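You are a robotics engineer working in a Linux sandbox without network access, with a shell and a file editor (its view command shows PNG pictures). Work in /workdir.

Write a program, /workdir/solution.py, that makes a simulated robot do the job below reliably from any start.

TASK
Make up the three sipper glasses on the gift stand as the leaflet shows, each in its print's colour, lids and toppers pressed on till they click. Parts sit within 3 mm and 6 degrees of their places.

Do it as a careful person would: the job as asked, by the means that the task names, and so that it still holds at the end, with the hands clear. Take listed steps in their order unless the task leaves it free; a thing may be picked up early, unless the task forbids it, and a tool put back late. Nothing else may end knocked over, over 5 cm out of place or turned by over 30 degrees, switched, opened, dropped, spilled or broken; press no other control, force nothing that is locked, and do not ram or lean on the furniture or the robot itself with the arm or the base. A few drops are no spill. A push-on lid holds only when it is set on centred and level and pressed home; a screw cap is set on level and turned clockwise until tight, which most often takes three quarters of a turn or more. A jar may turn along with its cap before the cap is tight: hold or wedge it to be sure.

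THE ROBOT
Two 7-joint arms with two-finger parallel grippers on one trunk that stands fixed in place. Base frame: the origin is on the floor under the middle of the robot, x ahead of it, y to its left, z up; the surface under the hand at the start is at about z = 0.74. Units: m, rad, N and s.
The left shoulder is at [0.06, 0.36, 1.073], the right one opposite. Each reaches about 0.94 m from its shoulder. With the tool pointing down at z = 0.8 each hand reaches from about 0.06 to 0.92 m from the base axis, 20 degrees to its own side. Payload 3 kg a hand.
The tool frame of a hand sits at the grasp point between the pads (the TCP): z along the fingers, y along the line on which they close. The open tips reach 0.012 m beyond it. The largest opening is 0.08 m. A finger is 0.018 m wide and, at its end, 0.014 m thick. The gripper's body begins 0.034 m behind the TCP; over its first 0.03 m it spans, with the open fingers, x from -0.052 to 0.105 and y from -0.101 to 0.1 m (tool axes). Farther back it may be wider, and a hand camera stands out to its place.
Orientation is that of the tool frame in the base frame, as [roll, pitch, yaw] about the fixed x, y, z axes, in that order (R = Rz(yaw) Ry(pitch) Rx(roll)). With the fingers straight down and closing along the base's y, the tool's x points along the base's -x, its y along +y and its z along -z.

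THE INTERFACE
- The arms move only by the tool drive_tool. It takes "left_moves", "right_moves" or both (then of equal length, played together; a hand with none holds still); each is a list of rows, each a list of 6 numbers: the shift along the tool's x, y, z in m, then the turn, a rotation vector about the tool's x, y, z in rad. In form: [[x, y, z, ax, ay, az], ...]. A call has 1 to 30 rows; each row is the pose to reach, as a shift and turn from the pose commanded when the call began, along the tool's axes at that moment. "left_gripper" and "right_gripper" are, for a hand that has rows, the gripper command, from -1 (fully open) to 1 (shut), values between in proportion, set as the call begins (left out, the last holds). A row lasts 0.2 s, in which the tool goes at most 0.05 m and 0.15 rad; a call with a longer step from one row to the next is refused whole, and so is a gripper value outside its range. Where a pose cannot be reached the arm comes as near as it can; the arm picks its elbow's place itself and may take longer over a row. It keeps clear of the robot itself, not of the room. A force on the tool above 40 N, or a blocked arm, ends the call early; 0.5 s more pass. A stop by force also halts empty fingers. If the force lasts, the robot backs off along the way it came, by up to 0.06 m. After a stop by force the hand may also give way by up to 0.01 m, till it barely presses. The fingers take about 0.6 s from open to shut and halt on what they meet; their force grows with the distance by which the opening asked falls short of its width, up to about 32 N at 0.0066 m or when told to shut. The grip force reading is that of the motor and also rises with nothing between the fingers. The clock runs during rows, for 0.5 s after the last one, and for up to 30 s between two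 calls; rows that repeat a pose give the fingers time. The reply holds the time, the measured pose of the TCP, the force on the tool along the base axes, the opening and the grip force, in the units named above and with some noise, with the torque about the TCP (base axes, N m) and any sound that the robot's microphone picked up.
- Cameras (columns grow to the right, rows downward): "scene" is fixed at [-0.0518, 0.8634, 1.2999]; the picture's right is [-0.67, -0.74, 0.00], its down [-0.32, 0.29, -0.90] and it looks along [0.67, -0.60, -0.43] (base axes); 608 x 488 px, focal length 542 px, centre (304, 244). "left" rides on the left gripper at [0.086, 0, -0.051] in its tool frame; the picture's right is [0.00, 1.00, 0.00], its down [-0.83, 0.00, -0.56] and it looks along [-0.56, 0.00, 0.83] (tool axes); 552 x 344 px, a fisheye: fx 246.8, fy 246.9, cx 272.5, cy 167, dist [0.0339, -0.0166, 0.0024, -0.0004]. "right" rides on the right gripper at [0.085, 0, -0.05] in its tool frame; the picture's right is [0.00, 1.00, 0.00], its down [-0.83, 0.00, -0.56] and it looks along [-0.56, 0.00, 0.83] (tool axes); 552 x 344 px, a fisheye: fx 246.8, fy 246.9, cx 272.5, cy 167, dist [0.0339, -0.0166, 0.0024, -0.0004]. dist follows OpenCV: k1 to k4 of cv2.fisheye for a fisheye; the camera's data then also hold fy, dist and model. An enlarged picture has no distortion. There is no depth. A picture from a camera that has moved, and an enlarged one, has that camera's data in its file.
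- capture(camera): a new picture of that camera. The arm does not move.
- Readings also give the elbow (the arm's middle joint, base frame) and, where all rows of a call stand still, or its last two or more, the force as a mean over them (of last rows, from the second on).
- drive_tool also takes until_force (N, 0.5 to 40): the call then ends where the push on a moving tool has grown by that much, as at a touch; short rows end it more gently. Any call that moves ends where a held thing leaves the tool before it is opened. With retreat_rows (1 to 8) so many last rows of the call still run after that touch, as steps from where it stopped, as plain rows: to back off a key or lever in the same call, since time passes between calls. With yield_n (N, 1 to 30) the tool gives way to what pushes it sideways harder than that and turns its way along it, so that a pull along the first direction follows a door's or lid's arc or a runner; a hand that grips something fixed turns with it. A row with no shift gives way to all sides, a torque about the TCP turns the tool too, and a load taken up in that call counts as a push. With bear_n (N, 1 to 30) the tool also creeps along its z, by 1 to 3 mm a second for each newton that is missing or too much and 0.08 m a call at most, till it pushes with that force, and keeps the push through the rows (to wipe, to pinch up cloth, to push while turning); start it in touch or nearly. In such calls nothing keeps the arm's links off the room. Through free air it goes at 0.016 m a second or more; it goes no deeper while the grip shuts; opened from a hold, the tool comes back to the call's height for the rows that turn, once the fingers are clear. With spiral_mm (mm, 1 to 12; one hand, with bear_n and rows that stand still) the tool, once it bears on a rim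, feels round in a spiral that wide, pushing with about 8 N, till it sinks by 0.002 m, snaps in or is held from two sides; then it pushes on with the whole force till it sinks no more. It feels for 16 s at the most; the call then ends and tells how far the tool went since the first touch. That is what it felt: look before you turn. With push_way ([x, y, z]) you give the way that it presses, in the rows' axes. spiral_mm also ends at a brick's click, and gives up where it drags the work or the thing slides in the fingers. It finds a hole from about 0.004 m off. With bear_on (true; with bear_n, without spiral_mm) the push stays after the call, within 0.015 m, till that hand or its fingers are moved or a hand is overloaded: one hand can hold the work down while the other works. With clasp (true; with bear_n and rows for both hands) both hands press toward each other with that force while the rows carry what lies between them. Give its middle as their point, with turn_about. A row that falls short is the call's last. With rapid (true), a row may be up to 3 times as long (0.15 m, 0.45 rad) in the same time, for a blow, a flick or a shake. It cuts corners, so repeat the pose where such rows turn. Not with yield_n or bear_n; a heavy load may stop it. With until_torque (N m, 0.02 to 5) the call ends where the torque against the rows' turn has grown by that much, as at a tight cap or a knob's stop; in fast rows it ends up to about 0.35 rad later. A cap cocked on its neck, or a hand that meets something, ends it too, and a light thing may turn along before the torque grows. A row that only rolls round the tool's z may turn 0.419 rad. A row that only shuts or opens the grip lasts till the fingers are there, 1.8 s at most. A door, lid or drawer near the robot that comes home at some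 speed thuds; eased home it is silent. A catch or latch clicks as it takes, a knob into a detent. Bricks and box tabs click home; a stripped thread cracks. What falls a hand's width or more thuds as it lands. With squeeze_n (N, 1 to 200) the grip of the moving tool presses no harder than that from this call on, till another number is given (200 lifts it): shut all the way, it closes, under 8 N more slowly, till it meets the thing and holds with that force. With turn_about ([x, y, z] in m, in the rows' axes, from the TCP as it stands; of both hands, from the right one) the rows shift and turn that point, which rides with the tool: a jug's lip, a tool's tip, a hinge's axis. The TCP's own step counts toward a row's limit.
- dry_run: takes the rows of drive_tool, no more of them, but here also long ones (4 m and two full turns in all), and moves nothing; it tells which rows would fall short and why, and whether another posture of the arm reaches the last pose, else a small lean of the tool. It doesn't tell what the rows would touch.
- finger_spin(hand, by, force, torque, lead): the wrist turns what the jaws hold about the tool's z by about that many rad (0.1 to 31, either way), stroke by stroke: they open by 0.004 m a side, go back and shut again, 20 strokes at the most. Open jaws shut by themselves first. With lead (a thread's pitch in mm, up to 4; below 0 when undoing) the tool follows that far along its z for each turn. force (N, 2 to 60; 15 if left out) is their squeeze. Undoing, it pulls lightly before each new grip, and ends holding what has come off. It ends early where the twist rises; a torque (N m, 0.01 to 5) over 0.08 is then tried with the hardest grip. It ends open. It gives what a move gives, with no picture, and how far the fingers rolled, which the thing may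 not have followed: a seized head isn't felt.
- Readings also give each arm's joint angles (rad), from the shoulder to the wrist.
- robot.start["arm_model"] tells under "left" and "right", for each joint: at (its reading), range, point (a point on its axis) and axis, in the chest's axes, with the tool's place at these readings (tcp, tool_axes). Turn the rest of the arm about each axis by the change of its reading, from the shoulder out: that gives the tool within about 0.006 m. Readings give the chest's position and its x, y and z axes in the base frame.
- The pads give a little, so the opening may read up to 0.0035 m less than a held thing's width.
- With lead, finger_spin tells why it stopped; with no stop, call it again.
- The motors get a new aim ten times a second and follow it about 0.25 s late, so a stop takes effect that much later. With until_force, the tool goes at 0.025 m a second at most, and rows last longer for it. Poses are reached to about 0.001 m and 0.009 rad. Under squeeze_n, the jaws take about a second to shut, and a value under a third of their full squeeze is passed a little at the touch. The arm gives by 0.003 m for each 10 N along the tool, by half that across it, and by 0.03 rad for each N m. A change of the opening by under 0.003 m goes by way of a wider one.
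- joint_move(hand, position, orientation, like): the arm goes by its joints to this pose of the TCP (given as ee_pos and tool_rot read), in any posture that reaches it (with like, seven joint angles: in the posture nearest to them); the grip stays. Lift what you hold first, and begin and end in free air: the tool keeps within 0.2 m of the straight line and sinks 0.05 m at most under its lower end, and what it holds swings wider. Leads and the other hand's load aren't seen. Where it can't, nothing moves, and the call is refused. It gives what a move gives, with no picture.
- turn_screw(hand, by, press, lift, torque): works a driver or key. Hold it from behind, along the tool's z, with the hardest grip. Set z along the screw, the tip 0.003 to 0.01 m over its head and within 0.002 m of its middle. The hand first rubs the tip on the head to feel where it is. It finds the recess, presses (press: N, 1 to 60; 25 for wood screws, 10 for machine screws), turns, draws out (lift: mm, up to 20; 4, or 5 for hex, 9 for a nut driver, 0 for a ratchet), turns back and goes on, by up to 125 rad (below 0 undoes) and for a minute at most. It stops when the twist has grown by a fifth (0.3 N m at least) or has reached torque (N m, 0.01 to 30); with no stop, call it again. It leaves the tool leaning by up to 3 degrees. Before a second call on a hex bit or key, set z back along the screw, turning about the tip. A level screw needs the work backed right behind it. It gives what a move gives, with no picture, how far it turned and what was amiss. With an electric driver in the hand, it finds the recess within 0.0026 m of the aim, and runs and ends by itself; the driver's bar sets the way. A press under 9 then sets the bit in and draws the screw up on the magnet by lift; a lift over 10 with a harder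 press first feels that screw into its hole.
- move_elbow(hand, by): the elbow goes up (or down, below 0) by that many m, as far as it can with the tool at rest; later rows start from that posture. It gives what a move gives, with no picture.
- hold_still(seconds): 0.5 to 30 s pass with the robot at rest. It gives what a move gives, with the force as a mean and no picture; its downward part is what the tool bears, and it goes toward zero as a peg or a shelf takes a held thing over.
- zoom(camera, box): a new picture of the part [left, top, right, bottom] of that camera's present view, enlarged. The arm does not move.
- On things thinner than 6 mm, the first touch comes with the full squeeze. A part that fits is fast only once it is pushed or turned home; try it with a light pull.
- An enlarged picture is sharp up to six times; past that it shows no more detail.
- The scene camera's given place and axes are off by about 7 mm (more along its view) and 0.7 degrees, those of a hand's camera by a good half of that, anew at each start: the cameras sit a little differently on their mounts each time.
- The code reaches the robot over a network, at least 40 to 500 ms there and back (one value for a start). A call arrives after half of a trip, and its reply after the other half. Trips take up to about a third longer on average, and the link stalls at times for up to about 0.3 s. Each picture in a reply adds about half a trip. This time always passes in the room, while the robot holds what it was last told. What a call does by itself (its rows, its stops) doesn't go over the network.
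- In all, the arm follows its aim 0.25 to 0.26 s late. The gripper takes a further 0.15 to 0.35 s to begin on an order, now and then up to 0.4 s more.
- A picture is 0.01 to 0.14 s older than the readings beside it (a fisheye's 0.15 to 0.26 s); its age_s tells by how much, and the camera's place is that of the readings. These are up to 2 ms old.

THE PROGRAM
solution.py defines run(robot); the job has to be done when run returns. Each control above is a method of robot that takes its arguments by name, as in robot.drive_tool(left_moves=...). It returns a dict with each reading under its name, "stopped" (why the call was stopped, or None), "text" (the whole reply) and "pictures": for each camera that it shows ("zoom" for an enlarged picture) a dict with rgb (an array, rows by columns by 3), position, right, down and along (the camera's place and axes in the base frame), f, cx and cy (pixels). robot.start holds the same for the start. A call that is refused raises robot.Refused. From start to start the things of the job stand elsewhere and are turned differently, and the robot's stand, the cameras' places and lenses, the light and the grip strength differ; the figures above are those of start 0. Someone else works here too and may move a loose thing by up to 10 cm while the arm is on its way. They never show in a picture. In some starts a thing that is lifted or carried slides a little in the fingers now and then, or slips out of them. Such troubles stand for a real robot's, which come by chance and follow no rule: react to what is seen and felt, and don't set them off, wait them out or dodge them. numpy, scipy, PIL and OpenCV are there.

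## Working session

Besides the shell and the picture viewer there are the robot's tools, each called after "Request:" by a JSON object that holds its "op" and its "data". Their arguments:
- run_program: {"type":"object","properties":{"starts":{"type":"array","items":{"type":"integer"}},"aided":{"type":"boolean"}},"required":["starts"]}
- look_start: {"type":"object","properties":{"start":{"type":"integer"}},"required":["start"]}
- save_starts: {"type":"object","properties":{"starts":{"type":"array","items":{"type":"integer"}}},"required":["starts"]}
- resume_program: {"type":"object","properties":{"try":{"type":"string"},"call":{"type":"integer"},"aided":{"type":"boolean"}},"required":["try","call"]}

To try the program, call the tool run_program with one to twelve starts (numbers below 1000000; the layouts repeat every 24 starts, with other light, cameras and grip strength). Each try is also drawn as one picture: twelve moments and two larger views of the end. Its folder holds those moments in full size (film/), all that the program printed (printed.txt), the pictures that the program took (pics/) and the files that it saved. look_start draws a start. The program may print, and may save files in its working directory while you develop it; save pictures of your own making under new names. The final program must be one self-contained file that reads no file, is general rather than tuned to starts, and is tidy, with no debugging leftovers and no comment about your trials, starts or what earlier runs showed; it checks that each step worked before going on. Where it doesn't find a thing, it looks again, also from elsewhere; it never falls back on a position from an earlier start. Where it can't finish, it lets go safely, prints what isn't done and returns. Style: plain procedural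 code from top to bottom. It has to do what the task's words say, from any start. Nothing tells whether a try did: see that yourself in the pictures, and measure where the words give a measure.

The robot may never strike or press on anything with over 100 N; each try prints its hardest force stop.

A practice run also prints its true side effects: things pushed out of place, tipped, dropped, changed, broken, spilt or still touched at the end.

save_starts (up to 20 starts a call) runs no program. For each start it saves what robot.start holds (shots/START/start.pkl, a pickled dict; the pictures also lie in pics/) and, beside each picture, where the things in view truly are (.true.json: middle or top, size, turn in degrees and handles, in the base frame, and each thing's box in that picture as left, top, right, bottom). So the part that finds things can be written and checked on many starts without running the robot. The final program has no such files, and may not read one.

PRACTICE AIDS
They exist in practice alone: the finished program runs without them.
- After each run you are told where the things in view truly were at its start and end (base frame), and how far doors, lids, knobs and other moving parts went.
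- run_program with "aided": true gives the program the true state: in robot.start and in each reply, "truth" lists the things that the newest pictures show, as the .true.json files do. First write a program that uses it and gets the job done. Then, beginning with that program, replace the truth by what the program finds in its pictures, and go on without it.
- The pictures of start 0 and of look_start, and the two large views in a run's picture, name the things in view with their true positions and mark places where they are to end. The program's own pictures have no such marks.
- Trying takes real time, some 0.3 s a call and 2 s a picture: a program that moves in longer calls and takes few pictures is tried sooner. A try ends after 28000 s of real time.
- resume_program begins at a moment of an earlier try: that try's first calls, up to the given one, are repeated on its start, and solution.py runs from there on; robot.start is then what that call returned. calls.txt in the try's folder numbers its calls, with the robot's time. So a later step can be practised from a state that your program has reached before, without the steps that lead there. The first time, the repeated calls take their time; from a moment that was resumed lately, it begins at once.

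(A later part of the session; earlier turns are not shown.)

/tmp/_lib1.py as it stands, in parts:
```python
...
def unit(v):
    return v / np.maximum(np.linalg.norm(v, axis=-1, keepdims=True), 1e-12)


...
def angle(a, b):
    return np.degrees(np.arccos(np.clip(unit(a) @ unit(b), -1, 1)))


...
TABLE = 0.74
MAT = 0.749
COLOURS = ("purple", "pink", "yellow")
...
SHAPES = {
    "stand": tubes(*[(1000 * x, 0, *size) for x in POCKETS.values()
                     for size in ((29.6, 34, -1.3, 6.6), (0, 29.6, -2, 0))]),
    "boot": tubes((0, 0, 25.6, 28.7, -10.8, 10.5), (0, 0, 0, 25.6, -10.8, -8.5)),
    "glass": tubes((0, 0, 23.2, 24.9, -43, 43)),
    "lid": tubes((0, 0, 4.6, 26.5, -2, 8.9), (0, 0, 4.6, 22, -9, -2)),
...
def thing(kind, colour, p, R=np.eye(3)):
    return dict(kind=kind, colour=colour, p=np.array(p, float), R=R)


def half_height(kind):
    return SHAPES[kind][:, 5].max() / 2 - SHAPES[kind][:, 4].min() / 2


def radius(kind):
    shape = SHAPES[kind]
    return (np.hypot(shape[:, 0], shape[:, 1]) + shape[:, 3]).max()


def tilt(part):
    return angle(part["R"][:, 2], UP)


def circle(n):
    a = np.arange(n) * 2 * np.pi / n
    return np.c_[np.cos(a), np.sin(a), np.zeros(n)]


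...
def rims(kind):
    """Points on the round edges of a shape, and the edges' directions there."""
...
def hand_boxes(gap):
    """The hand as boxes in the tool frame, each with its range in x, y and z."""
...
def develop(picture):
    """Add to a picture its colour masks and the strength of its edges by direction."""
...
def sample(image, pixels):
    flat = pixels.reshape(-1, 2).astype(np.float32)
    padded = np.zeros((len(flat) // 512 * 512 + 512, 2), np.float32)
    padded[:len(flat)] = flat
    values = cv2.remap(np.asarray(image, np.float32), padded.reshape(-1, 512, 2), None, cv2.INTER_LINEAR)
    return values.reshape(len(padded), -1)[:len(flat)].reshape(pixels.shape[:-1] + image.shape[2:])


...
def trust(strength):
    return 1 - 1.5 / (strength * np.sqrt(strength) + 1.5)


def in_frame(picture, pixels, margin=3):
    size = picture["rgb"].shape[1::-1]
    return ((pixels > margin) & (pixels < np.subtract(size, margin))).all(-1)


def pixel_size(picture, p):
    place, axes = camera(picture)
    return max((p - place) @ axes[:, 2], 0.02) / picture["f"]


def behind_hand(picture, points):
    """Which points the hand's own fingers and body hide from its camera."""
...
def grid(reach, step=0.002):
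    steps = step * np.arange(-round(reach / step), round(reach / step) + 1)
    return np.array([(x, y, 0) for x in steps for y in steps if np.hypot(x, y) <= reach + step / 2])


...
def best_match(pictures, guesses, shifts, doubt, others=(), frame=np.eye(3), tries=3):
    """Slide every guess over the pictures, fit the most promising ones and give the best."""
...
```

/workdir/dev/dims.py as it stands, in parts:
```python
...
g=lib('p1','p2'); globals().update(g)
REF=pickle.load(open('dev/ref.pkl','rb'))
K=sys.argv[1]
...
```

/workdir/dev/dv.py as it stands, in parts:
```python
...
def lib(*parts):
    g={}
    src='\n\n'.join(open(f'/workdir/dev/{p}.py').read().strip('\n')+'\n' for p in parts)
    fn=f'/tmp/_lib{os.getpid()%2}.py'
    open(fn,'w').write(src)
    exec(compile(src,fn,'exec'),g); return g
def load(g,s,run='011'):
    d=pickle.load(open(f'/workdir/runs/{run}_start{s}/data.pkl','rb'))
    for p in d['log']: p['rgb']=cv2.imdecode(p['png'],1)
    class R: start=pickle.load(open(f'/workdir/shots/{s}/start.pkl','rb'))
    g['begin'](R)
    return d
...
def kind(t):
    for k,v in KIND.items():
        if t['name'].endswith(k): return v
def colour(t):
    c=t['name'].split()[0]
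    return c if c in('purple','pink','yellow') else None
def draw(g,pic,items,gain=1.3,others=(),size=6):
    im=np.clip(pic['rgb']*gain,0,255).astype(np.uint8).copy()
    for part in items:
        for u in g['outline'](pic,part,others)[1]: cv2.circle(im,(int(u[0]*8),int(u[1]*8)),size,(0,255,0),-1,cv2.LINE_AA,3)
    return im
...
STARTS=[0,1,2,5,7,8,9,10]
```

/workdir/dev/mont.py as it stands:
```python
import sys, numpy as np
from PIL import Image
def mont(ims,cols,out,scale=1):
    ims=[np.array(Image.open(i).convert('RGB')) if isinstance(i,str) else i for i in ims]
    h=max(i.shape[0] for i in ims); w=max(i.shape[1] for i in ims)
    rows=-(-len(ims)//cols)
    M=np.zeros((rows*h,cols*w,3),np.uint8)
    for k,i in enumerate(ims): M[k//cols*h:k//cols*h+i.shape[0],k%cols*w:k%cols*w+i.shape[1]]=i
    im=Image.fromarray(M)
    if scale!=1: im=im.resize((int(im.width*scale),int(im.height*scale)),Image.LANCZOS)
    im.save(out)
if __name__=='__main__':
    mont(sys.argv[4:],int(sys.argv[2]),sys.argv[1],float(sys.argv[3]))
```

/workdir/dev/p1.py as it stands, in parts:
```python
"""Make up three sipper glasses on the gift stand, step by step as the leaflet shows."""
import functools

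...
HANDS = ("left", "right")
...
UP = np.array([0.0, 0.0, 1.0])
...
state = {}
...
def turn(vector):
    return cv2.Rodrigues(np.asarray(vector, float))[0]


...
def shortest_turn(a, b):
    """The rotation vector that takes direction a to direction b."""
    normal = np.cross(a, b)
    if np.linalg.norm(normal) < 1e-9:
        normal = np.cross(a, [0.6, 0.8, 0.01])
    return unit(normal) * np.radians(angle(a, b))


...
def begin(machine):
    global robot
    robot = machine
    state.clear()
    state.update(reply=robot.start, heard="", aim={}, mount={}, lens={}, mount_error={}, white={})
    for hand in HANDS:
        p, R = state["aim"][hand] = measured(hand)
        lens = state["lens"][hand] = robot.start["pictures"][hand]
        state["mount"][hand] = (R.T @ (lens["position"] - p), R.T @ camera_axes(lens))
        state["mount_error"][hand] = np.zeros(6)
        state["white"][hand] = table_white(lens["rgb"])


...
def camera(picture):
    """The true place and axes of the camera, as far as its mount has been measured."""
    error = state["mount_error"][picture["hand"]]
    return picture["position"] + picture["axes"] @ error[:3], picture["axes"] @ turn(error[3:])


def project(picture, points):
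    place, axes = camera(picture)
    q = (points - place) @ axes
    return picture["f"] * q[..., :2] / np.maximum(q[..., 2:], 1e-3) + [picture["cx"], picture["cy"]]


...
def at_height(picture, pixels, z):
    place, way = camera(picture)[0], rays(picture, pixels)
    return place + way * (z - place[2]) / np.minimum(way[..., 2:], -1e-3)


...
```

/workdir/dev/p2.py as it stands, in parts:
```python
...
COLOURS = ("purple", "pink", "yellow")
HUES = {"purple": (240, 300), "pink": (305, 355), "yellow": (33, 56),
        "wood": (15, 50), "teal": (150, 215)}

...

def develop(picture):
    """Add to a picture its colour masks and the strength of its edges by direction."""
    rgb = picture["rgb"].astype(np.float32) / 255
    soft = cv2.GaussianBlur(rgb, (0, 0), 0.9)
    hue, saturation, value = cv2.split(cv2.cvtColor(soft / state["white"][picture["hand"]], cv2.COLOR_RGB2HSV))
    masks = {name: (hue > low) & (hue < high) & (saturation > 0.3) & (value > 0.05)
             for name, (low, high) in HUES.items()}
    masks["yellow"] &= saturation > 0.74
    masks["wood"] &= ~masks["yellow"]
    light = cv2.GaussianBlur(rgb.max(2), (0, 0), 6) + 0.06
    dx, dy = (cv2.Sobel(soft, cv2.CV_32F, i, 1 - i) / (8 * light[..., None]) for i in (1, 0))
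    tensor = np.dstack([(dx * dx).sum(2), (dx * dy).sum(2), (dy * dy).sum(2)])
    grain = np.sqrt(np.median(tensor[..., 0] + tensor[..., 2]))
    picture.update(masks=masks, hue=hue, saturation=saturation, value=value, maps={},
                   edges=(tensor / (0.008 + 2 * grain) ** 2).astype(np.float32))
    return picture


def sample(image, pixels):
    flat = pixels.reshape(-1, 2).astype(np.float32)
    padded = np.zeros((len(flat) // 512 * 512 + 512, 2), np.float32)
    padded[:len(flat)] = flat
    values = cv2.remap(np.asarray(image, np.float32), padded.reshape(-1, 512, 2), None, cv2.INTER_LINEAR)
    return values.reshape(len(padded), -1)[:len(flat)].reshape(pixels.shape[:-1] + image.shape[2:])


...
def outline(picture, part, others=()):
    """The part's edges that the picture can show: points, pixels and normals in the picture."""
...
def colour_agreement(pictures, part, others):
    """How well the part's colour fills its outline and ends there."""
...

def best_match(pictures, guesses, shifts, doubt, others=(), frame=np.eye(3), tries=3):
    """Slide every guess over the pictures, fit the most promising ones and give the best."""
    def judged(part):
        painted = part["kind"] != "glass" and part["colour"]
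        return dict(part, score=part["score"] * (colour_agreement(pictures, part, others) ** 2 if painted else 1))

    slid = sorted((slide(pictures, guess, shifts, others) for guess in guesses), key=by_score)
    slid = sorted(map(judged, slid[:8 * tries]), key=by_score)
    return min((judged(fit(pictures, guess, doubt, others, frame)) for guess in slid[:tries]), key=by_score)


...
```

```bash
cd /workdir; cat > dev/p3.py <<'E'
# ------------------------------------------------------------------ finding the things

FOUND = 0.4     # the least score that counts as a sighting
CERTAIN = 0.6
CELL = 0.004    # of the table's map


@functools.lru_cache(None)
def resting_turns(kind):
    """The ways a part may rest: upright, propped on an edge, on its side or upside down."""
    tilts = {"topper": (0, 18, 72, 90, 162, 180), "glass": (0, 90), "straw": (0, 90)}
    rolls = range(0, 60, 15) if kind == "topper" else (0,)
    turns = []
    for lean in np.radians(tilts.get(kind, (0, 10, 22, 90, 160, 180))):
        count = int(np.sin(lean) * (72 if kind in ("glass", "straw") else 24)) + 1
        turns += [turn(UP * way) @ turn([0, lean, 0]) @ turn(UP * np.radians(roll))
                  for way in np.arange(count) * 2 * np.pi / count for roll in rolls[::1 + (count > 12)]]
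    return turns


def drop(kind, R):
    """How far a part reaches below its middle."""
    return -(rims(kind)[0] @ R[2]).min()


def resting(kind, colour, picture, pixel, R):
    return thing(kind, colour, at_height(picture, pixel, (TABLE + MAT) / 2 + drop(kind, R)), R)


def on_table(p, margin=0.0):
    near, far, right, left = state["table"]
    return ((p[..., 0] > near + margin) & (p[..., 0] < far - margin)
            & (p[..., 1] > right + margin) & (p[..., 1] < left - margin))


def shadow_of(picture, points, grow=0.0):
    """The pixels that the hull of the points covers."""
    place, axes = camera(picture)
    points = points[(points - place) @ axes[:, 2] > 0.02]
    mask = np.zeros(picture["rgb"].shape[:2], np.uint8)
    if len(points):
        hull = cv2.convexHull(np.int32(np.clip(project(picture, points), -20000, 20000)))
        cv2.fillConvexPoly(mask, hull, 1)
        cv2.polylines(mask, [hull], True, 1, 1 + int(2 * grow / pixel_size(picture, points.mean(0))))
    return mask > 0


def unexplained(picture, known, grow=0.002):
    """The pixels that show neither the hand, the leaflet nor a known thing."""
    p, R = picture["pose"]
    corners = [np.array(list(itertools.product(*box))) for box in hand_boxes(picture["gap"])[:7]]
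    taken = shadow_of(picture, state["leaflet"], 0.008)
    for points in [p + box @ R.T for box in corners] + [surface(part) for part in known]:
        taken |= shadow_of(picture, points, grow)
    return ~taken


def surface(part):
    return part["p"] + skin_points(part["kind"]) @ part["R"].T


@functools.lru_cache(None)
def skin_points(kind):
    """Points about 5 mm apart on the outside of a shape."""
    points = []
    for x, y, inner, outer, bottom, top in SHAPES[kind]:
        rings = [(outer, z) for z in np.linspace(bottom, top, int((top - bottom) / 0.006) + 2)]
        rings += [(r, z) for r in np.arange(inner, outer - 0.003, 0.007) for z in (bottom, top)]
        points += [[x, y, z] + r * circle(int(1200 * r) + 4) for r, z in rings]
    if kind == "stand":
        points += [[(x, y, z) for x in np.linspace(-0.125, 0.125, 36) for y in np.linspace(-0.046, 0.046, 14)
                    for z in (-0.012, -0.001)]]
    return np.vstack(points)


def patches(picture, mask, least):
    """The roundest places of a mask, widest first: their pixels and their radii (m) on the table."""
    filled = ndimage.binary_fill_holes(mask)
    depth = cv2.distanceTransform(np.pad(filled, 1).astype(np.uint8), cv2.DIST_L2, 5)[1:-1, 1:-1].copy()
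    found = []
    while len(found) < 8:
        _, widest, _, pixel = cv2.minMaxLoc(depth)
        point = at_height(picture, pixel, MAT)
        size = widest * pixel_size(picture, point)
        if widest < 3 or size < 0.6 * least:
            break
        if size > least and on_table(point, -0.03):
            found.append((np.array(pixel, float), size))
        cv2.circle(depth, pixel, int(1.7 * widest), 0, -1)
    return found


def straw_guesses(picture, colour, mask):
    """For each streak of the colour: a straw that stands in a holder and one that lies."""
    count, labels, stats, _ = cv2.connectedComponentsWithStats(cv2.dilate(np.uint8(mask), np.ones((9, 9))))
    for label in 1 + np.argsort(-stats[1:, cv2.CC_STAT_AREA])[:3]:
        pixels = np.argwhere((labels == label) & mask)[:, ::-1]
        tops = at_height(picture, pixels, MAT + 2 * half_height("straw"))
        away = tops[:, :2] - camera(picture)[0][:2]
        distance = np.linalg.norm(away, axis=1)
        top = tops[distance >= distance.max() - 2 * radius("straw")].mean(0)
        yield [thing("straw", colour, top - UP * half_height("straw"))]
        flat = at_height(picture, pixels, (TABLE + MAT) / 2 + radius("straw"))
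        way = np.linalg.eigh(np.cov(flat.T, bias=True))[1][:, 2]
        ends = flat[[(flat @ way).argmin(), (flat @ way).argmax()]]
        if np.linalg.norm(ends[1] - ends[0]) > half_height("straw"):
            yield [thing("straw", colour, ends.mean(0), turn(UP * a) @ turn(shortest_turn(UP, sign * way)))
                   for sign in (1, -1) for a in (-0.03, 0, 0.03)]


def colour_guesses(picture, kind, colour, known):
    """Groups of poses to try, one group for each patch of the colour that may be this part."""
    mask = picture["masks"][colour] & unexplained(picture, [part for part in known if part["colour"] == colour
                                                            or part["kind"] == "stand"])
    if kind == "straw":
        return list(straw_guesses(picture, colour, mask))
    return [[resting(kind, colour, picture, pixel, R) for R in resting_turns(kind)]
            for pixel, size in patches(picture, mask, 0.006) if (size < 0.018) or kind != "topper"
            if size > 0.009 or kind == "topper"]


def glass_guesses(picture, known):
    """Groups of poses to try, one group for each cluster of edges that nothing else explains."""
    mask = unexplained(picture, known, 0.005)
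    mask &= cv2.dilate(np.uint8(picture["masks"]["wood"]), np.ones((5, 5))) == 0
    pixels = np.dstack(np.meshgrid(*map(np.arange, mask.shape[::-1])))
    mask &= on_table(at_height(picture, pixels, TABLE), 0.004)
    strength = trust(np.sqrt(picture["edges"][..., 0] + picture["edges"][..., 2]) / 2) * mask
    size = pixel_size(picture, at_height(picture, np.array(mask.shape) / 2, TABLE))
    density = cv2.GaussianBlur(cv2.resize(strength, None, fx=0.25, fy=0.25, interpolation=cv2.INTER_AREA),
                               (0, 0), 0.004 / size)
    groups = []
    while len(groups) < 5 and density.max() > 0.05:
        pixel = cv2.minMaxLoc(density)[3]
        groups.append([resting("glass", None, picture, 4.0 * np.array(pixel), R) for R in resting_turns("glass")[:37]])
        cv2.circle(density, pixel, int(0.01 / size), 0, -1)
    return groups


def in_view(picture, part):
    """The share of the part that lies within the picture and clear of the hand."""
    points = surface(part)[::7]
    return (in_frame(picture, project(picture, points)) & ~behind_hand(picture, points)).mean()


def sightings(pictures, kind, colour, known):
    """Yield the best match for every place where the pictures may show the part."""
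    groups = [(picture, group) for picture in pictures
              for group in (glass_guesses(picture, known) if kind == "glass"
                            else colour_guesses(picture, kind, colour, known))]
    shifts = grid(0.04, 0.0025) if kind == "glass" else grid(0.008, 0.0015)
    doubt = [4, 4, 1, 1, 1, 1] if kind == "straw" else [4, 4, 4, 8, 8, 8]
    for picture, group in sorted(groups, key=lambda pair: -in_view(pair[0], pair[1][0])):
        part = best_match([picture], group, shifts, doubt, known)
        if on_table(part["p"]) and in_view(picture, part) > 0.7:
            yield picture, part
E
sed -i 's/^import functools$/import functools\nimport itertools/' dev/p1.py
cat > /tmp/a.py <<'E'
from dv import *
g=lib('p1','p2','p3'); globals().update(g)
REF=pickle.load(open('dev/ref.pkl','rb'))
TAB={0:(.4,1.1,-.51,.685),5:(.3,1.,-.51,.685),9:(.4,1.1,-.61,.585)}
for s in map(int,sys.argv[1:]):
    d=load(g,s)
    for hand in HANDS: state['mount_error'][hand]=REF[s,hand]
    pics=[develop(p) for p in d['log'] if p['tag']=='survey']
    state['table']=TAB.get(s,(.5,1.2,-.51,.685)); state['leaflet']=np.zeros((0,3))
    for k in ('lid','boot','topper','straw','glass'):
        t0=time.time(); good=[];bad=[]
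        for c in COLOURS if k!='glass' else [None]:
            gd=[]
            for p,r in sightings(pics,k,c,[]):
                t=min(d['truth'],key=lambda t:np.linalg.norm(t['centre']-r['p'])); e=np.linalg.norm(t['centre']-r['p'])
                if kind(t)==k and e<.012 and abs(tilt(r)-t['tilt'])<10: gd.append(round(r['score'],2))
                else: bad.append((round(r['score'],2),kind(t),int(e*1000),int(tilt(r))))
            good.append(gd)
        print(s,k,round(time.time()-t0,1),str(good).replace('np.float64',''),str(sorted(bad)[::-1][:4]).replace('np.float64',''))
E
./py /tmp/a.py 0 5 > /tmp/o1 2>&1 & ./py /tmp/a.py 9 10 > /tmp/o2 2>&1; wait; cat /tmp/o1 /tmp/o2
```

```text
0 lid 7.1 [[(0.6), (0.59)], [(0.67), (0.76), (0.69)], [(0.54), (0.41), (0.52), (0.56)]] [((0.59), 'boot', 52, 174), ((0.51), 'boot', 32, 31), ((0.5), 'stand', 89, 15), ((0.45), 'stand', 1, 10)]
0 boot 6.7 [[], [], []] [((0.88), 'boot', 3, 179), ((0.83), 'boot', 7, 178), ((0.75), 'boot', 7, 178), ((0.73), 'boot', 7, 159)]
0 topper 19.5 [[(0.54)], [(0.42), (0.4), (0.36)], []] [((0.51), 'topper', 15, 3), ((0.49), 'glass', 345, 34), ((0.48), 'topper', 13, 1), ((0.47), 'topper', 18, 13)]
0 straw 2.0 [[(0.32), (0.48)], [(0.44), (0.37), (0.39)], [(0.14), (0.17), (0.09)]] [((0.19), 'straw', 225, 1), ((0.17), 'straw', 84, 91), ((0.16), 'straw', 15, 1), ((0.15), 'straw', 91, 91)]
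0 glass 7.2 [[(0.75), (0.78), (0.7), (0.87), (0.83), (0.86), (0.86), (0.66)]] [((0.75), 'glass', 87, 90), ((0.7), 'lid', 53, 94), ((0.68), 'straw', 52, 90), ((0.67), 'glass', 209, 89)]
5 lid 7.2 [[(0.71), (0.57), (0.87), (0.9)], [(0.82), (0.74), (0.51), (0.82)], [(0.73), (0.52)]] [((0.58), 'boot', 27, 1), ((0.57), 'boot', 15, 2), ((0.45), 'stand', 15, 17), ((0.45), 'boot', 22, 162)]
5 boot 6.6 [[(0.69)], [(0.81)], [(0.39), (0.36)]] [((0.7), 'boot', 6, 178), ((0.69), 'boot', 4, 12), ((0.63), 'boot', 11, 159), ((0.49), 'stand', 83, 9)]
5 topper 20.1 [[(0.45), (0.47), (0.54)], [(0.46), (0.52)], [(0.4)]] [((0.52), 'topper', 13, 0), ((0.49), 'topper', 21, 84), ((0.48), 'topper', 8, 11), ((0.41), 'lid', 354, 25)]
5 straw 1.9 [[(0.49), (0.44), (0.14), (0.39)], [(0.42)], [(0.19), (0.14), (0.16)]] [((0.23), 'straw', 78, 83), ((0.19), 'topper', 25, 86), ((0.17), 'lid', 108, 0), ((0.16), 'straw', 60, 2)]
5 glass 7.7 [[(0.65), (0.59), (0.78), (0.88)]] [((0.78), 'boot', 39, 91), ((0.77), 'boot', 40, 87), ((0.77), 'boot', 40, 87), ((0.74), 'boot', 45, 95)]
9 lid 7.9 [[(0.65), (0.75), (0.74)], [(0.7), (0.76), (0.74), (0.82), (0.78)], [(0.66), (0.52), (0.64), (0.43), (0.6)]] [((0.56), 'boot', 45, 79), ((0.51), 'boot', 51, 168), ((0.51), 'boot', 49, 169), ((0.5), 'stand', 80, 16)]
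9 boot 7.6 [[], [(0.76)], []] [((0.84), 'boot', 1, 178), ((0.83), 'stand', 81, 174), ((0.78), 'boot', 1, 163), ((0.73), 'stand', 10, 176)]
9 topper 18.3 [[(0.49), (0.51), (0.52), (0.55)], [(0.47), (0.52), (0.51)], []] [((0.39), 'lid', 206, 94), ((0.29), 'lid', 287, 94), ((0.27), 'lid', 200, 73), ((0.25), 'lid', 188, 100)]
9 straw 2.0 [[(0.45), (0.37)], [(0.57)], [(0.21), (0.17)]] [((0.51), 'straw', 107, 87), ((0.22), 'lid', 144, 0), ((0.19), 'lid', 141, 1), ((0.12), 'lid', 166, 3)]
9 glass 7.7 [[(0.76), (0.76), (0.76), (0.78), (0.77), (0.75), (0.74), (0.75), (0.75)]] [((0.82), 'glass', 16, 92), ((0.75), 'glass', 48, 92), ((0.72), 'topper', 84, 88), ((0.7), 'straw', 40, 88)]
10 lid 9.0 [[(0.82), (0.86), (0.86)], [(0.78), (0.87), (0.68)], [(0.68), (0.59), (0.5), (0.61), (0.09)]] [((0.68), 'lid', 13, 1), ((0.65), 'lid', 16, 1), ((0.5), 'boot', 3, 10), ((0.49), 'boot', 34, 24)]
10 boot 8.1 [[], [], [(0.43), (0.4), (0.4), (0.44)]] [((0.81), 'boot', 6, 178), ((0.79), 'stand', 82, 176), ((0.78), 'boot', 5, 178), ((0.75), 'boot', 0, 179)]
10 topper 19.1 [[(0.55), (0.67), (0.55), (0.65)], [(0.49)], [(0.2), (0.34)]] [((0.55), 'topper', 14, 3), ((0.31), 'topper', 232, 89), ((0.3), 'topper', 211, 106), ((0.3), 'lid', 312, 94)]
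10 straw 2.6 [[(0.43), (0.46)], [(0.42), (0.41), (0.44), (0.42)], [(0.18), (0.22), (0.05)]] [((0.3), 'straw', 107, 88), ((0.19), 'straw', 84, 90), ((0.19), 'straw', 84, 87), ((0.18), 'lid', 125, 5)]
10 glass 7.6 [[(0.73), (0.76), (0.67), (0.65), (0.86), (0.84), (0.67)]] [((0.68), 'straw', 52, 91), ((0.67), 'boot', 180, 89), ((0.65), 'lid', 203, 88), ((0.65), 'boot', 79, 89)]
```

```bash
cd /workdir; cat > /tmp/a.py <<'E'
from dv import *
g=lib('p1','p2','p3'); globals().update(g)
ims=[]
for s,i in ((0,7),(9,0),(10,7),(7,1)):
    d=load(g,s)
    p=develop([p for p in d['log'] if p['tag']=='survey'][i])
    m=np.zeros_like(p['rgb'])
    for k,c in dict(purple=(130,60,255),pink=(255,80,160),yellow=(255,220,0),wood=(120,70,30),teal=(0,120,120)).items(): m[p['masks'][k]]=c
    e=trust(np.sqrt(p['edges'][...,0]+p['edges'][...,2]))
    ims+=[p['rgb'],m,np.uint8(np.dstack([e]*3)*255),np.uint8(np.dstack([p['hue']*4*(p['hue']<60)*(p['saturation']>.2),p['saturation']*255,0*e]))]
mont(ims,4,'/tmp/m.png',.85)
E
./py /tmp/a.py
```

```text
(no output)
```

View /tmp/m.png

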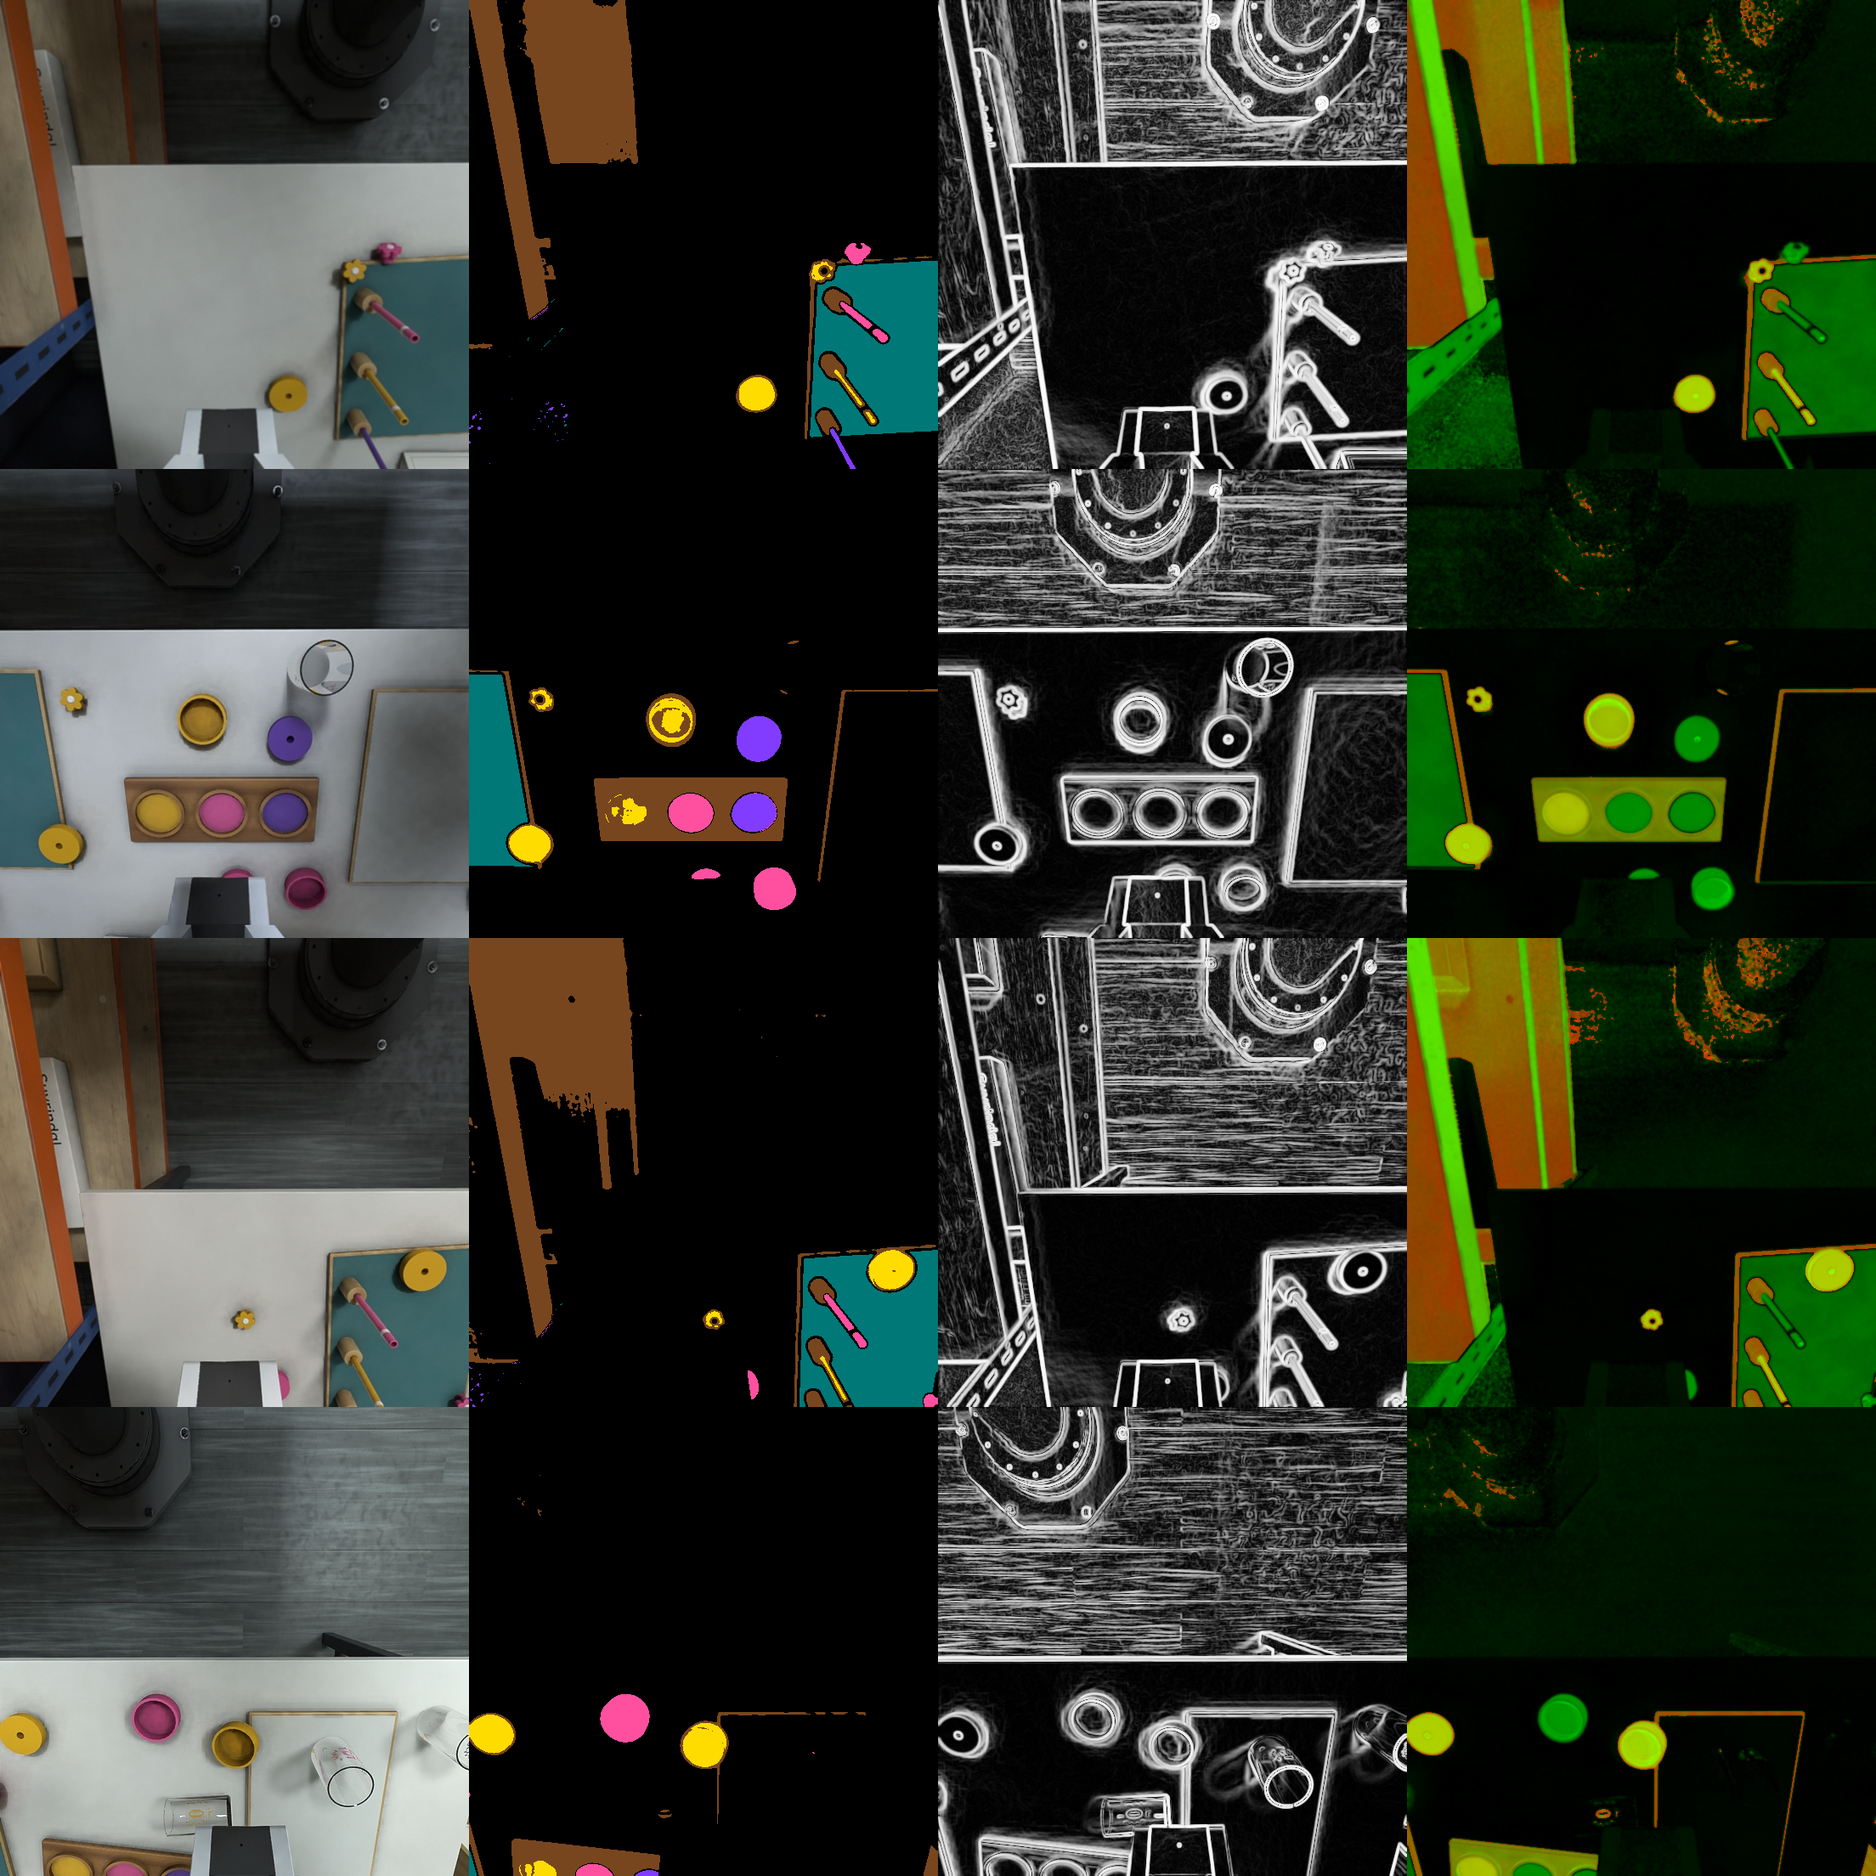

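```bash
cd /workdir; cat > /tmp/a.py <<'E'
from dv import *
g=lib('p1','p2','p3'); globals().update(g)
REF=pickle.load(open('dev/ref.pkl','rb'))
for s in STARTS:
    d=load(g,s); out={}
    for hand in HANDS: state['mount_error'][hand]=REF[s,hand]
    for p in d['log']:
        if p['tag']!='survey': continue
        c=cv2.GaussianBlur(p['rgb'].astype(np.float32),(0,0),.9)/state['white'][p['hand']]+1
        def add(n,P):
            px=project(p,P); ok=in_frame(p,px)&~behind_hand(p,P)
            if ok.any(): out.setdefault(n,[]).append(sample(c,px[ok]))
        for t in d['truth']:
            P=np.array(t['centre']); k=kind(t)
            if k=='stand':
                R=turn(UP*np.radians(t['yaw']))
                add('ypocket',np.r_[P[:2],.752]+R[:,0]*.082+.02*circle(12))
                add('board',np.r_[P[:2],.751]+np.array([(x,y,0) for x in(-.115,-.04,.04,.115) for y in (-.037,.037)])@R.T)
            if k=='straw':
                add('holder',np.r_[P[:2],.779]+.0085*unit((camera(p)[0]-P)*[1,1,0])[None])
                if colour(t)=='yellow': add('ystraw',P+np.outer([0,.01,.02,.03],UP))
            if colour(t)=='yellow' and t['tilt']==0:
                if k=='lid': add('ylid',P+.009*UP+.015*circle(12))
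                if k=='boot': add('yboot',P+.018*circle(12))
                if k=='topper': add('ytop',P+.008*UP+.008*circle(12))
    print(s,{k:np.percentile((lambda v:(v[:,1]-v[:,2])/v[:,0])(np.vstack(v)),[10,50,90]).round(2).tolist() for k,v in out.items()}.items().__repr__().replace('00000','')[:0],' '.join(k+':'+'/'.join('%.2f'%x for x in np.percentile((lambda v:(v[:,1]-v[:,2])/v[:,0])(np.vstack(v)),[10,50,90])) for k,v in sorted(out.items())))
E
./py /tmp/a.py
```

```text
0  board:0.19/0.22/0.26 holder:0.22/0.23/0.25 ylid:0.56/0.59/0.60 ypocket:0.51/0.52/0.53 ystraw:0.41/0.48/0.56 ytop:0.49/0.53/0.54
1  board:0.21/0.24/0.26 holder:0.22/0.24/0.25 yboot:0.44/0.51/0.55 ylid:0.58/0.59/0.61 ypocket:0.51/0.52/0.54 ystraw:0.43/0.52/0.58 ytop:0.50/0.54/0.56
2  board:0.21/0.24/0.27 holder:0.22/0.24/0.25 yboot:0.52/0.54/0.58 ypocket:0.50/0.51/0.53 ystraw:0.40/0.50/0.57 ytop:0.50/0.53/0.57
5  board:0.13/0.18/0.23 holder:0.21/0.22/0.24 yboot:0.45/0.53/0.55 ylid:0.55/0.57/0.59 ypocket:0.51/0.52/0.53 ystraw:0.45/0.46/0.52
7  board:0.22/0.25/0.27 holder:0.22/0.24/0.25 ylid:0.53/0.57/0.59 ypocket:0.50/0.51/0.53 ystraw:0.42/0.51/0.58 ytop:0.53/0.56/0.58
8  board:0.22/0.25/0.28 holder:0.22/0.24/0.25 yboot:0.50/0.55/0.58 ylid:0.54/0.58/0.60 ypocket:0.51/0.52/0.53 ystraw:0.41/0.48/0.52 ytop:0.47/0.55/0.58
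9  board:0.19/0.22/0.25 holder:0.21/0.22/0.25 yboot:0.46/0.48/0.54 ylid:0.55/0.58/0.59 ypocket:0.50/0.51/0.52 ystraw:0.22/0.50/0.55 ytop:0.50/0.52/0.55
10  board:0.18/0.23/0.27 holder:0.22/0.24/0.25 yboot:0.52/0.55/0.59 ylid:0.53/0.58/0.59 ypocket:0.50/0.52/0.53 ystraw:0.38/0.45/0.59 ytop:0.51/0.55/0.59
```

```bash
cd /workdir; python3 - <<'E'
s=open('dev/p2.py').read()
s=s.replace('''HUES = {"purple": (240, 300), "pink": (305, 355), "yellow": (33, 56),
        "wood": (15, 50), "teal": (150, 215)}''','''HUES = {"purple": (240, 300), "pink": (305, 355), "yellow": (28, 65), "wood": (15, 55), "teal": (150, 215)}''')
a=s.index('def develop');b=s.index('def sample')
s=s[:a]+'''def develop(picture):
    """Add to a picture its colour masks and the strength of its sharp edges by direction."""
    soft = cv2.GaussianBlur(picture["rgb"].astype(np.float32) / 255, (0, 0), 0.9)
    balanced = soft / state["white"][picture["hand"]]
    hue, saturation, value = cv2.split(cv2.cvtColor(balanced, cv2.COLOR_RGB2HSV))
    masks = {name: (hue > low) & (hue < high) & (saturation > 0.3) & (value > 0.04)
             for name, (low, high) in HUES.items()}
    masks["yellow"] &= balanced[..., 1] - balanced[..., 2] > 0.34 * balanced[..., 0]
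    masks["wood"] &= ~masks["yellow"]
    light = cv2.GaussianBlur(soft.max(2), (0, 0), 6) + 0.06
    dx, dy = (cv2.Sobel(soft, cv2.CV_32F, i, 1 - i) / (8 * light[..., None]) for i in (1, 0))
    tensor = np.dstack([(dx * dx).sum(2), (dx * dy).sum(2), (dy * dy).sum(2)])
    steep = np.sqrt(tensor[..., 0] + tensor[..., 2]) + 1e-6
    sharp = np.maximum(steep - 0.8 * cv2.morphologyEx(steep, cv2.MORPH_OPEN, np.ones((7, 7))), 0)
    sharp /= 0.006 + 1.5 * np.median(steep) + 3.0 / picture["f"]
    picture.update(masks=masks, hue=hue, saturation=saturation, value=value, sharp=sharp, maps={},
                   edges=np.float32(tensor * ((sharp / steep) ** 2)[..., None]))
    return picture


'''+s[b:]
s=s.replace('''def best_match(''','''def edges_explained(pictures, part, others):
    """The share of the edges on the part's surface that its outline accounts for."""
    explained, total = 0.0, 1e-6
    for picture in pictures:
        pixels = np.int32(outline(picture, part, others)[1] + 0.5)
        if len(pixels) > 2:
            left, top, width, height = cv2.boundingRect(pixels)
            strong = trust(picture["sharp"][top:top + height, left:left + width] / 2) ** 2
            within, drawn = np.zeros((2, height, width), np.uint8)
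            cv2.fillConvexPoly(within, cv2.convexHull(pixels - [left, top]), 1)
            drawn[pixels[:, 1] - top, pixels[:, 0] - left] = 1
            reach = 1.6 + 0.0006 / pixel_size(picture, part["p"])
            near = cv2.distanceTransform(1 - drawn, cv2.DIST_L2, 3) < reach
            within &= picture["masks"][part["colour"]][top:top + height, left:left + width]
            explained += (strong * within * near).sum()
            total += (strong * within).sum()
    return explained / total


def best_match(''')
s=s.replace('''        return dict(part, score=part["score"] * (colour_agreement(pictures, part, others) ** 2 if painted else 1))
''','''        if not painted:
            return part
        return dict(part, score=part["score"] * colour_agreement(pictures, part, others)
                    * edges_explained(pictures, part, others))
''')
open('dev/p2.py','w').write(s)
E
cat > dev/ev1.py <<'E'
from dv import *
g=lib('p1','p2','p3'); globals().update(g)
REF=pickle.load(open('dev/ref.pkl','rb'))
TAB={0:(.4,1.1,-.51,.685),5:(.3,1.,-.51,.685),9:(.4,1.1,-.61,.585)}
tag=sys.argv[1]
for s in map(int,sys.argv[2:]):
    d=load(g,s)
    for hand in HANDS: state['mount_error'][hand]=REF[s,hand]
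    pics=[develop(p) for p in d['log'] if p['tag']==tag]
    state['table']=TAB.get(s,(.5,1.2,-.51,.685)); state['leaflet']=np.zeros((0,3))
    for k in ('lid','boot','topper','straw'):
        t0=time.time(); good=[];bad=[]
        for c in COLOURS if k!='glass' else [None]:
            gd=[]
            for p,r in sightings(pics if tag=='survey' else [p for p in pics if colour(p['thing'])==c and (kind(p['thing'])==k or {kind(p['thing']),k}=={'lid','boot'})],k,c,[]):
                t=min(d['truth'],key=lambda t:np.linalg.norm(t['centre']-r['p'])); e=np.linalg.norm(t['centre']-r['p'])
                if kind(t)==k and e<.012 and abs(tilt(r)-t['tilt'])<10: gd.append(int(r['score']*100))
                else: bad.append((int(r['score']*100),kind(t),int(e*1000),int(tilt(r))))
            good.append(gd)
        print(s,k,round(time.time()-t0,1),good,sorted(bad)[::-1][:3])
E
./py dev/ev1.py survey 0 9 > /tmp/o1 2>&1 & ./py dev/ev1.py close 0 5 9 10 > /tmp/o2 2>&1; wait; cat /tmp/o1 /tmp/o2
```

```text
0 lid 10.6 [[63], [72, 67], [70, 67, 63, 72]] [(66, 'lid', 1, 12), (63, 'lid', 2, 15), (52, 'boot', 55, 174)]
0 boot 10.0 [[74, 60], [59, 66], [59, 62, 50]] [(55, 'stand', 82, 1), (53, 'stand', 82, 8), (52, 'stand', 5, 10)]
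0 topper 31.3 [[63], [36, 39, 35], [50]] [(57, 'topper', 12, 2), (56, 'topper', 17, 13), (54, 'topper', 14, 3)]
0 straw 2.8 [[22, 49], [45, 25, 40], [30, 33, 15]] [(20, 'straw', 226, 1), (18, 'straw', 59, 0), (18, 'lid', 68, 1)]
9 lid 12.2 [[64, 73, 69], [65, 74, 70, 78, 72], [73, 72, 76, 77, 68, 72]] [(45, 'stand', 88, 1), (45, 'stand', 81, 4), (45, 'stand', 10, 3)]
9 boot 11.7 [[46, 40, 48], [58, 58, 64, 62, 58], [60]] [(62, 'boot', 0, 165), (60, 'boot', 1, 12), (56, 'stand', 83, 16)]
9 topper 24.4 [[54, 58, 63, 62], [48, 58, 56], [54, 53]] [(50, 'topper', 13, 3), (36, 'lid', 199, 73), (35, 'lid', 181, 76)]
9 straw 2.7 [[47], [50], [46, 40]] [(46, 'straw', 107, 87), (29, 'straw', 37, 4), (23, 'lid', 144, 0)]
0 lid 1.8 [[90], [88], [85]] [(20, 'boot', 3, 161), (14, 'boot', 16, 166), (14, 'boot', 3, 162)]
0 boot 1.8 [[77], [76], [67, 71]] [(17, 'lid', 6, 0), (16, 'lid', 6, 1), (15, 'lid', 6, 1)]
0 topper 2.3 [[65], [55, 41], [64]] []
0 straw 0.4 [[44], [52], [49]] [(13, 'straw', 79, 90), (12, 'straw', 78, 90), (11, 'straw', 86, 90)]
5 lid 1.8 [[82, 77], [81], [85]] [(19, 'boot', 3, 157), (14, 'boot', 3, 7), (13, 'boot', 12, 92)]
5 boot 1.8 [[53, 76], [75], [67]] [(17, 'lid', 5, 1), (16, 'lid', 11, 26), (14, 'lid', 6, 15)]
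5 topper 2.4 [[65], [63], [58]] [(43, 'topper', 13, 90)]
5 straw 0.4 [[49], [51], [48]] [(14, 'topper', 34, 91), (12, 'straw', 83, 91), (9, 'straw', 44, 1)]
9 lid 1.6 [[85], [87], [89]] [(18, 'boot', 9, 160), (14, 'boot', 14, 158), (14, 'boot', 6, 156)]
9 boot 1.6 [[41, 58], [61], [78]] [(18, 'lid', 5, 1), (16, 'lid', 7, 10), (14, 'lid', 5, 0)]
9 topper 1.8 [[66], [64], [66]] []
9 straw 0.4 [[54], [54], [50]] [(12, 'topper', 73, 91), (11, 'topper', 46, 89), (10, 'topper', 76, 90)]
10 lid 1.4 [[85], [82], [91]] [(26, 'boot', 8, 0), (15, 'boot', 11, 161), (13, 'boot', 10, 163)]
10 boot 1.5 [[70], [74], [66]] [(17, 'lid', 5, 1), (16, 'lid', 5, 1), (16, 'lid', 2, 3)]
10 topper 3.6 [[71, 62], [67], [66]] [(13, 'lid', 19, 157), (10, 'topper', 78, 74)]
10 straw 0.5 [[52], [54], [49]] [(13, 'straw', 86, 89), (13, 'straw', 78, 89), (12, 'straw', 78, 90)]
```

```bash
cd /workdir; cat > /tmp/a.py <<'E'
from dv import *
g=lib('p1','p2','p3'); globals().update(g)
REF=pickle.load(open('dev/ref.pkl','rb'))
ims=[];un=[]
for s in STARTS:
    d=load(g,s)
    for hand in HANDS: state['mount_error'][hand]=REF[s,hand]
    for t in d['truth']:
        if kind(t)!='glass': continue
        pics=[develop(p) for p in d['log'] if p['tag']=='close' and p['thing']['centre']==t['centre']]
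        if not pics: print('none',s,t); continue
        gs=[thing('glass',None,t['centre'],R) for R in resting_turns('glass')[:37] if abs(angle(R[:,2],UP)-t['tilt'])<5]
        r=best_match(pics,gs,grid(.003,.001),[2,2,1,3,3,3])
        if t['tilt']>0:
            print(s,t['centre'],r['p'],tilt(r),r['score'])
            for p in pics: ims.append(label(draw(g,p,[r],size=3),str(s)))
        A,Z=np.meshgrid(np.arange(0,2*np.pi,.025),np.arange(.043,-.043,-.0006))
        P=r['p']+np.dstack([.025*np.cos(A),.025*np.sin(A),Z])@r['R'].T
        if t['tilt']==0: un.append(np.hstack([np.uint8(np.clip(sample(p['rgb'],project(p,P))*1.3,0,255)) for p in pics]))
mont(ims,4,'/tmp/m.png',.85); mont(un,3,'/tmp/m2.png',1.2)
E
./py /tmp/a.py
```

```text
5 [0.703, 0.494, 0.765] [0.7066 0.4932 0.7627] 91.00679860880625 0.4341541080606968
7 [0.702, 0.3, 0.765] [0.7021 0.299  0.7629] 89.95961657111079 0.4135082481911156
9 [0.489, 0.528, 0.765] [0.4897 0.5279 0.7627] 89.07928024782663 0.5920771091750475
9 [0.588, 0.534, 0.765] [0.5888 0.5337 0.7633] 89.98561549088502 0.5198992978890742
```

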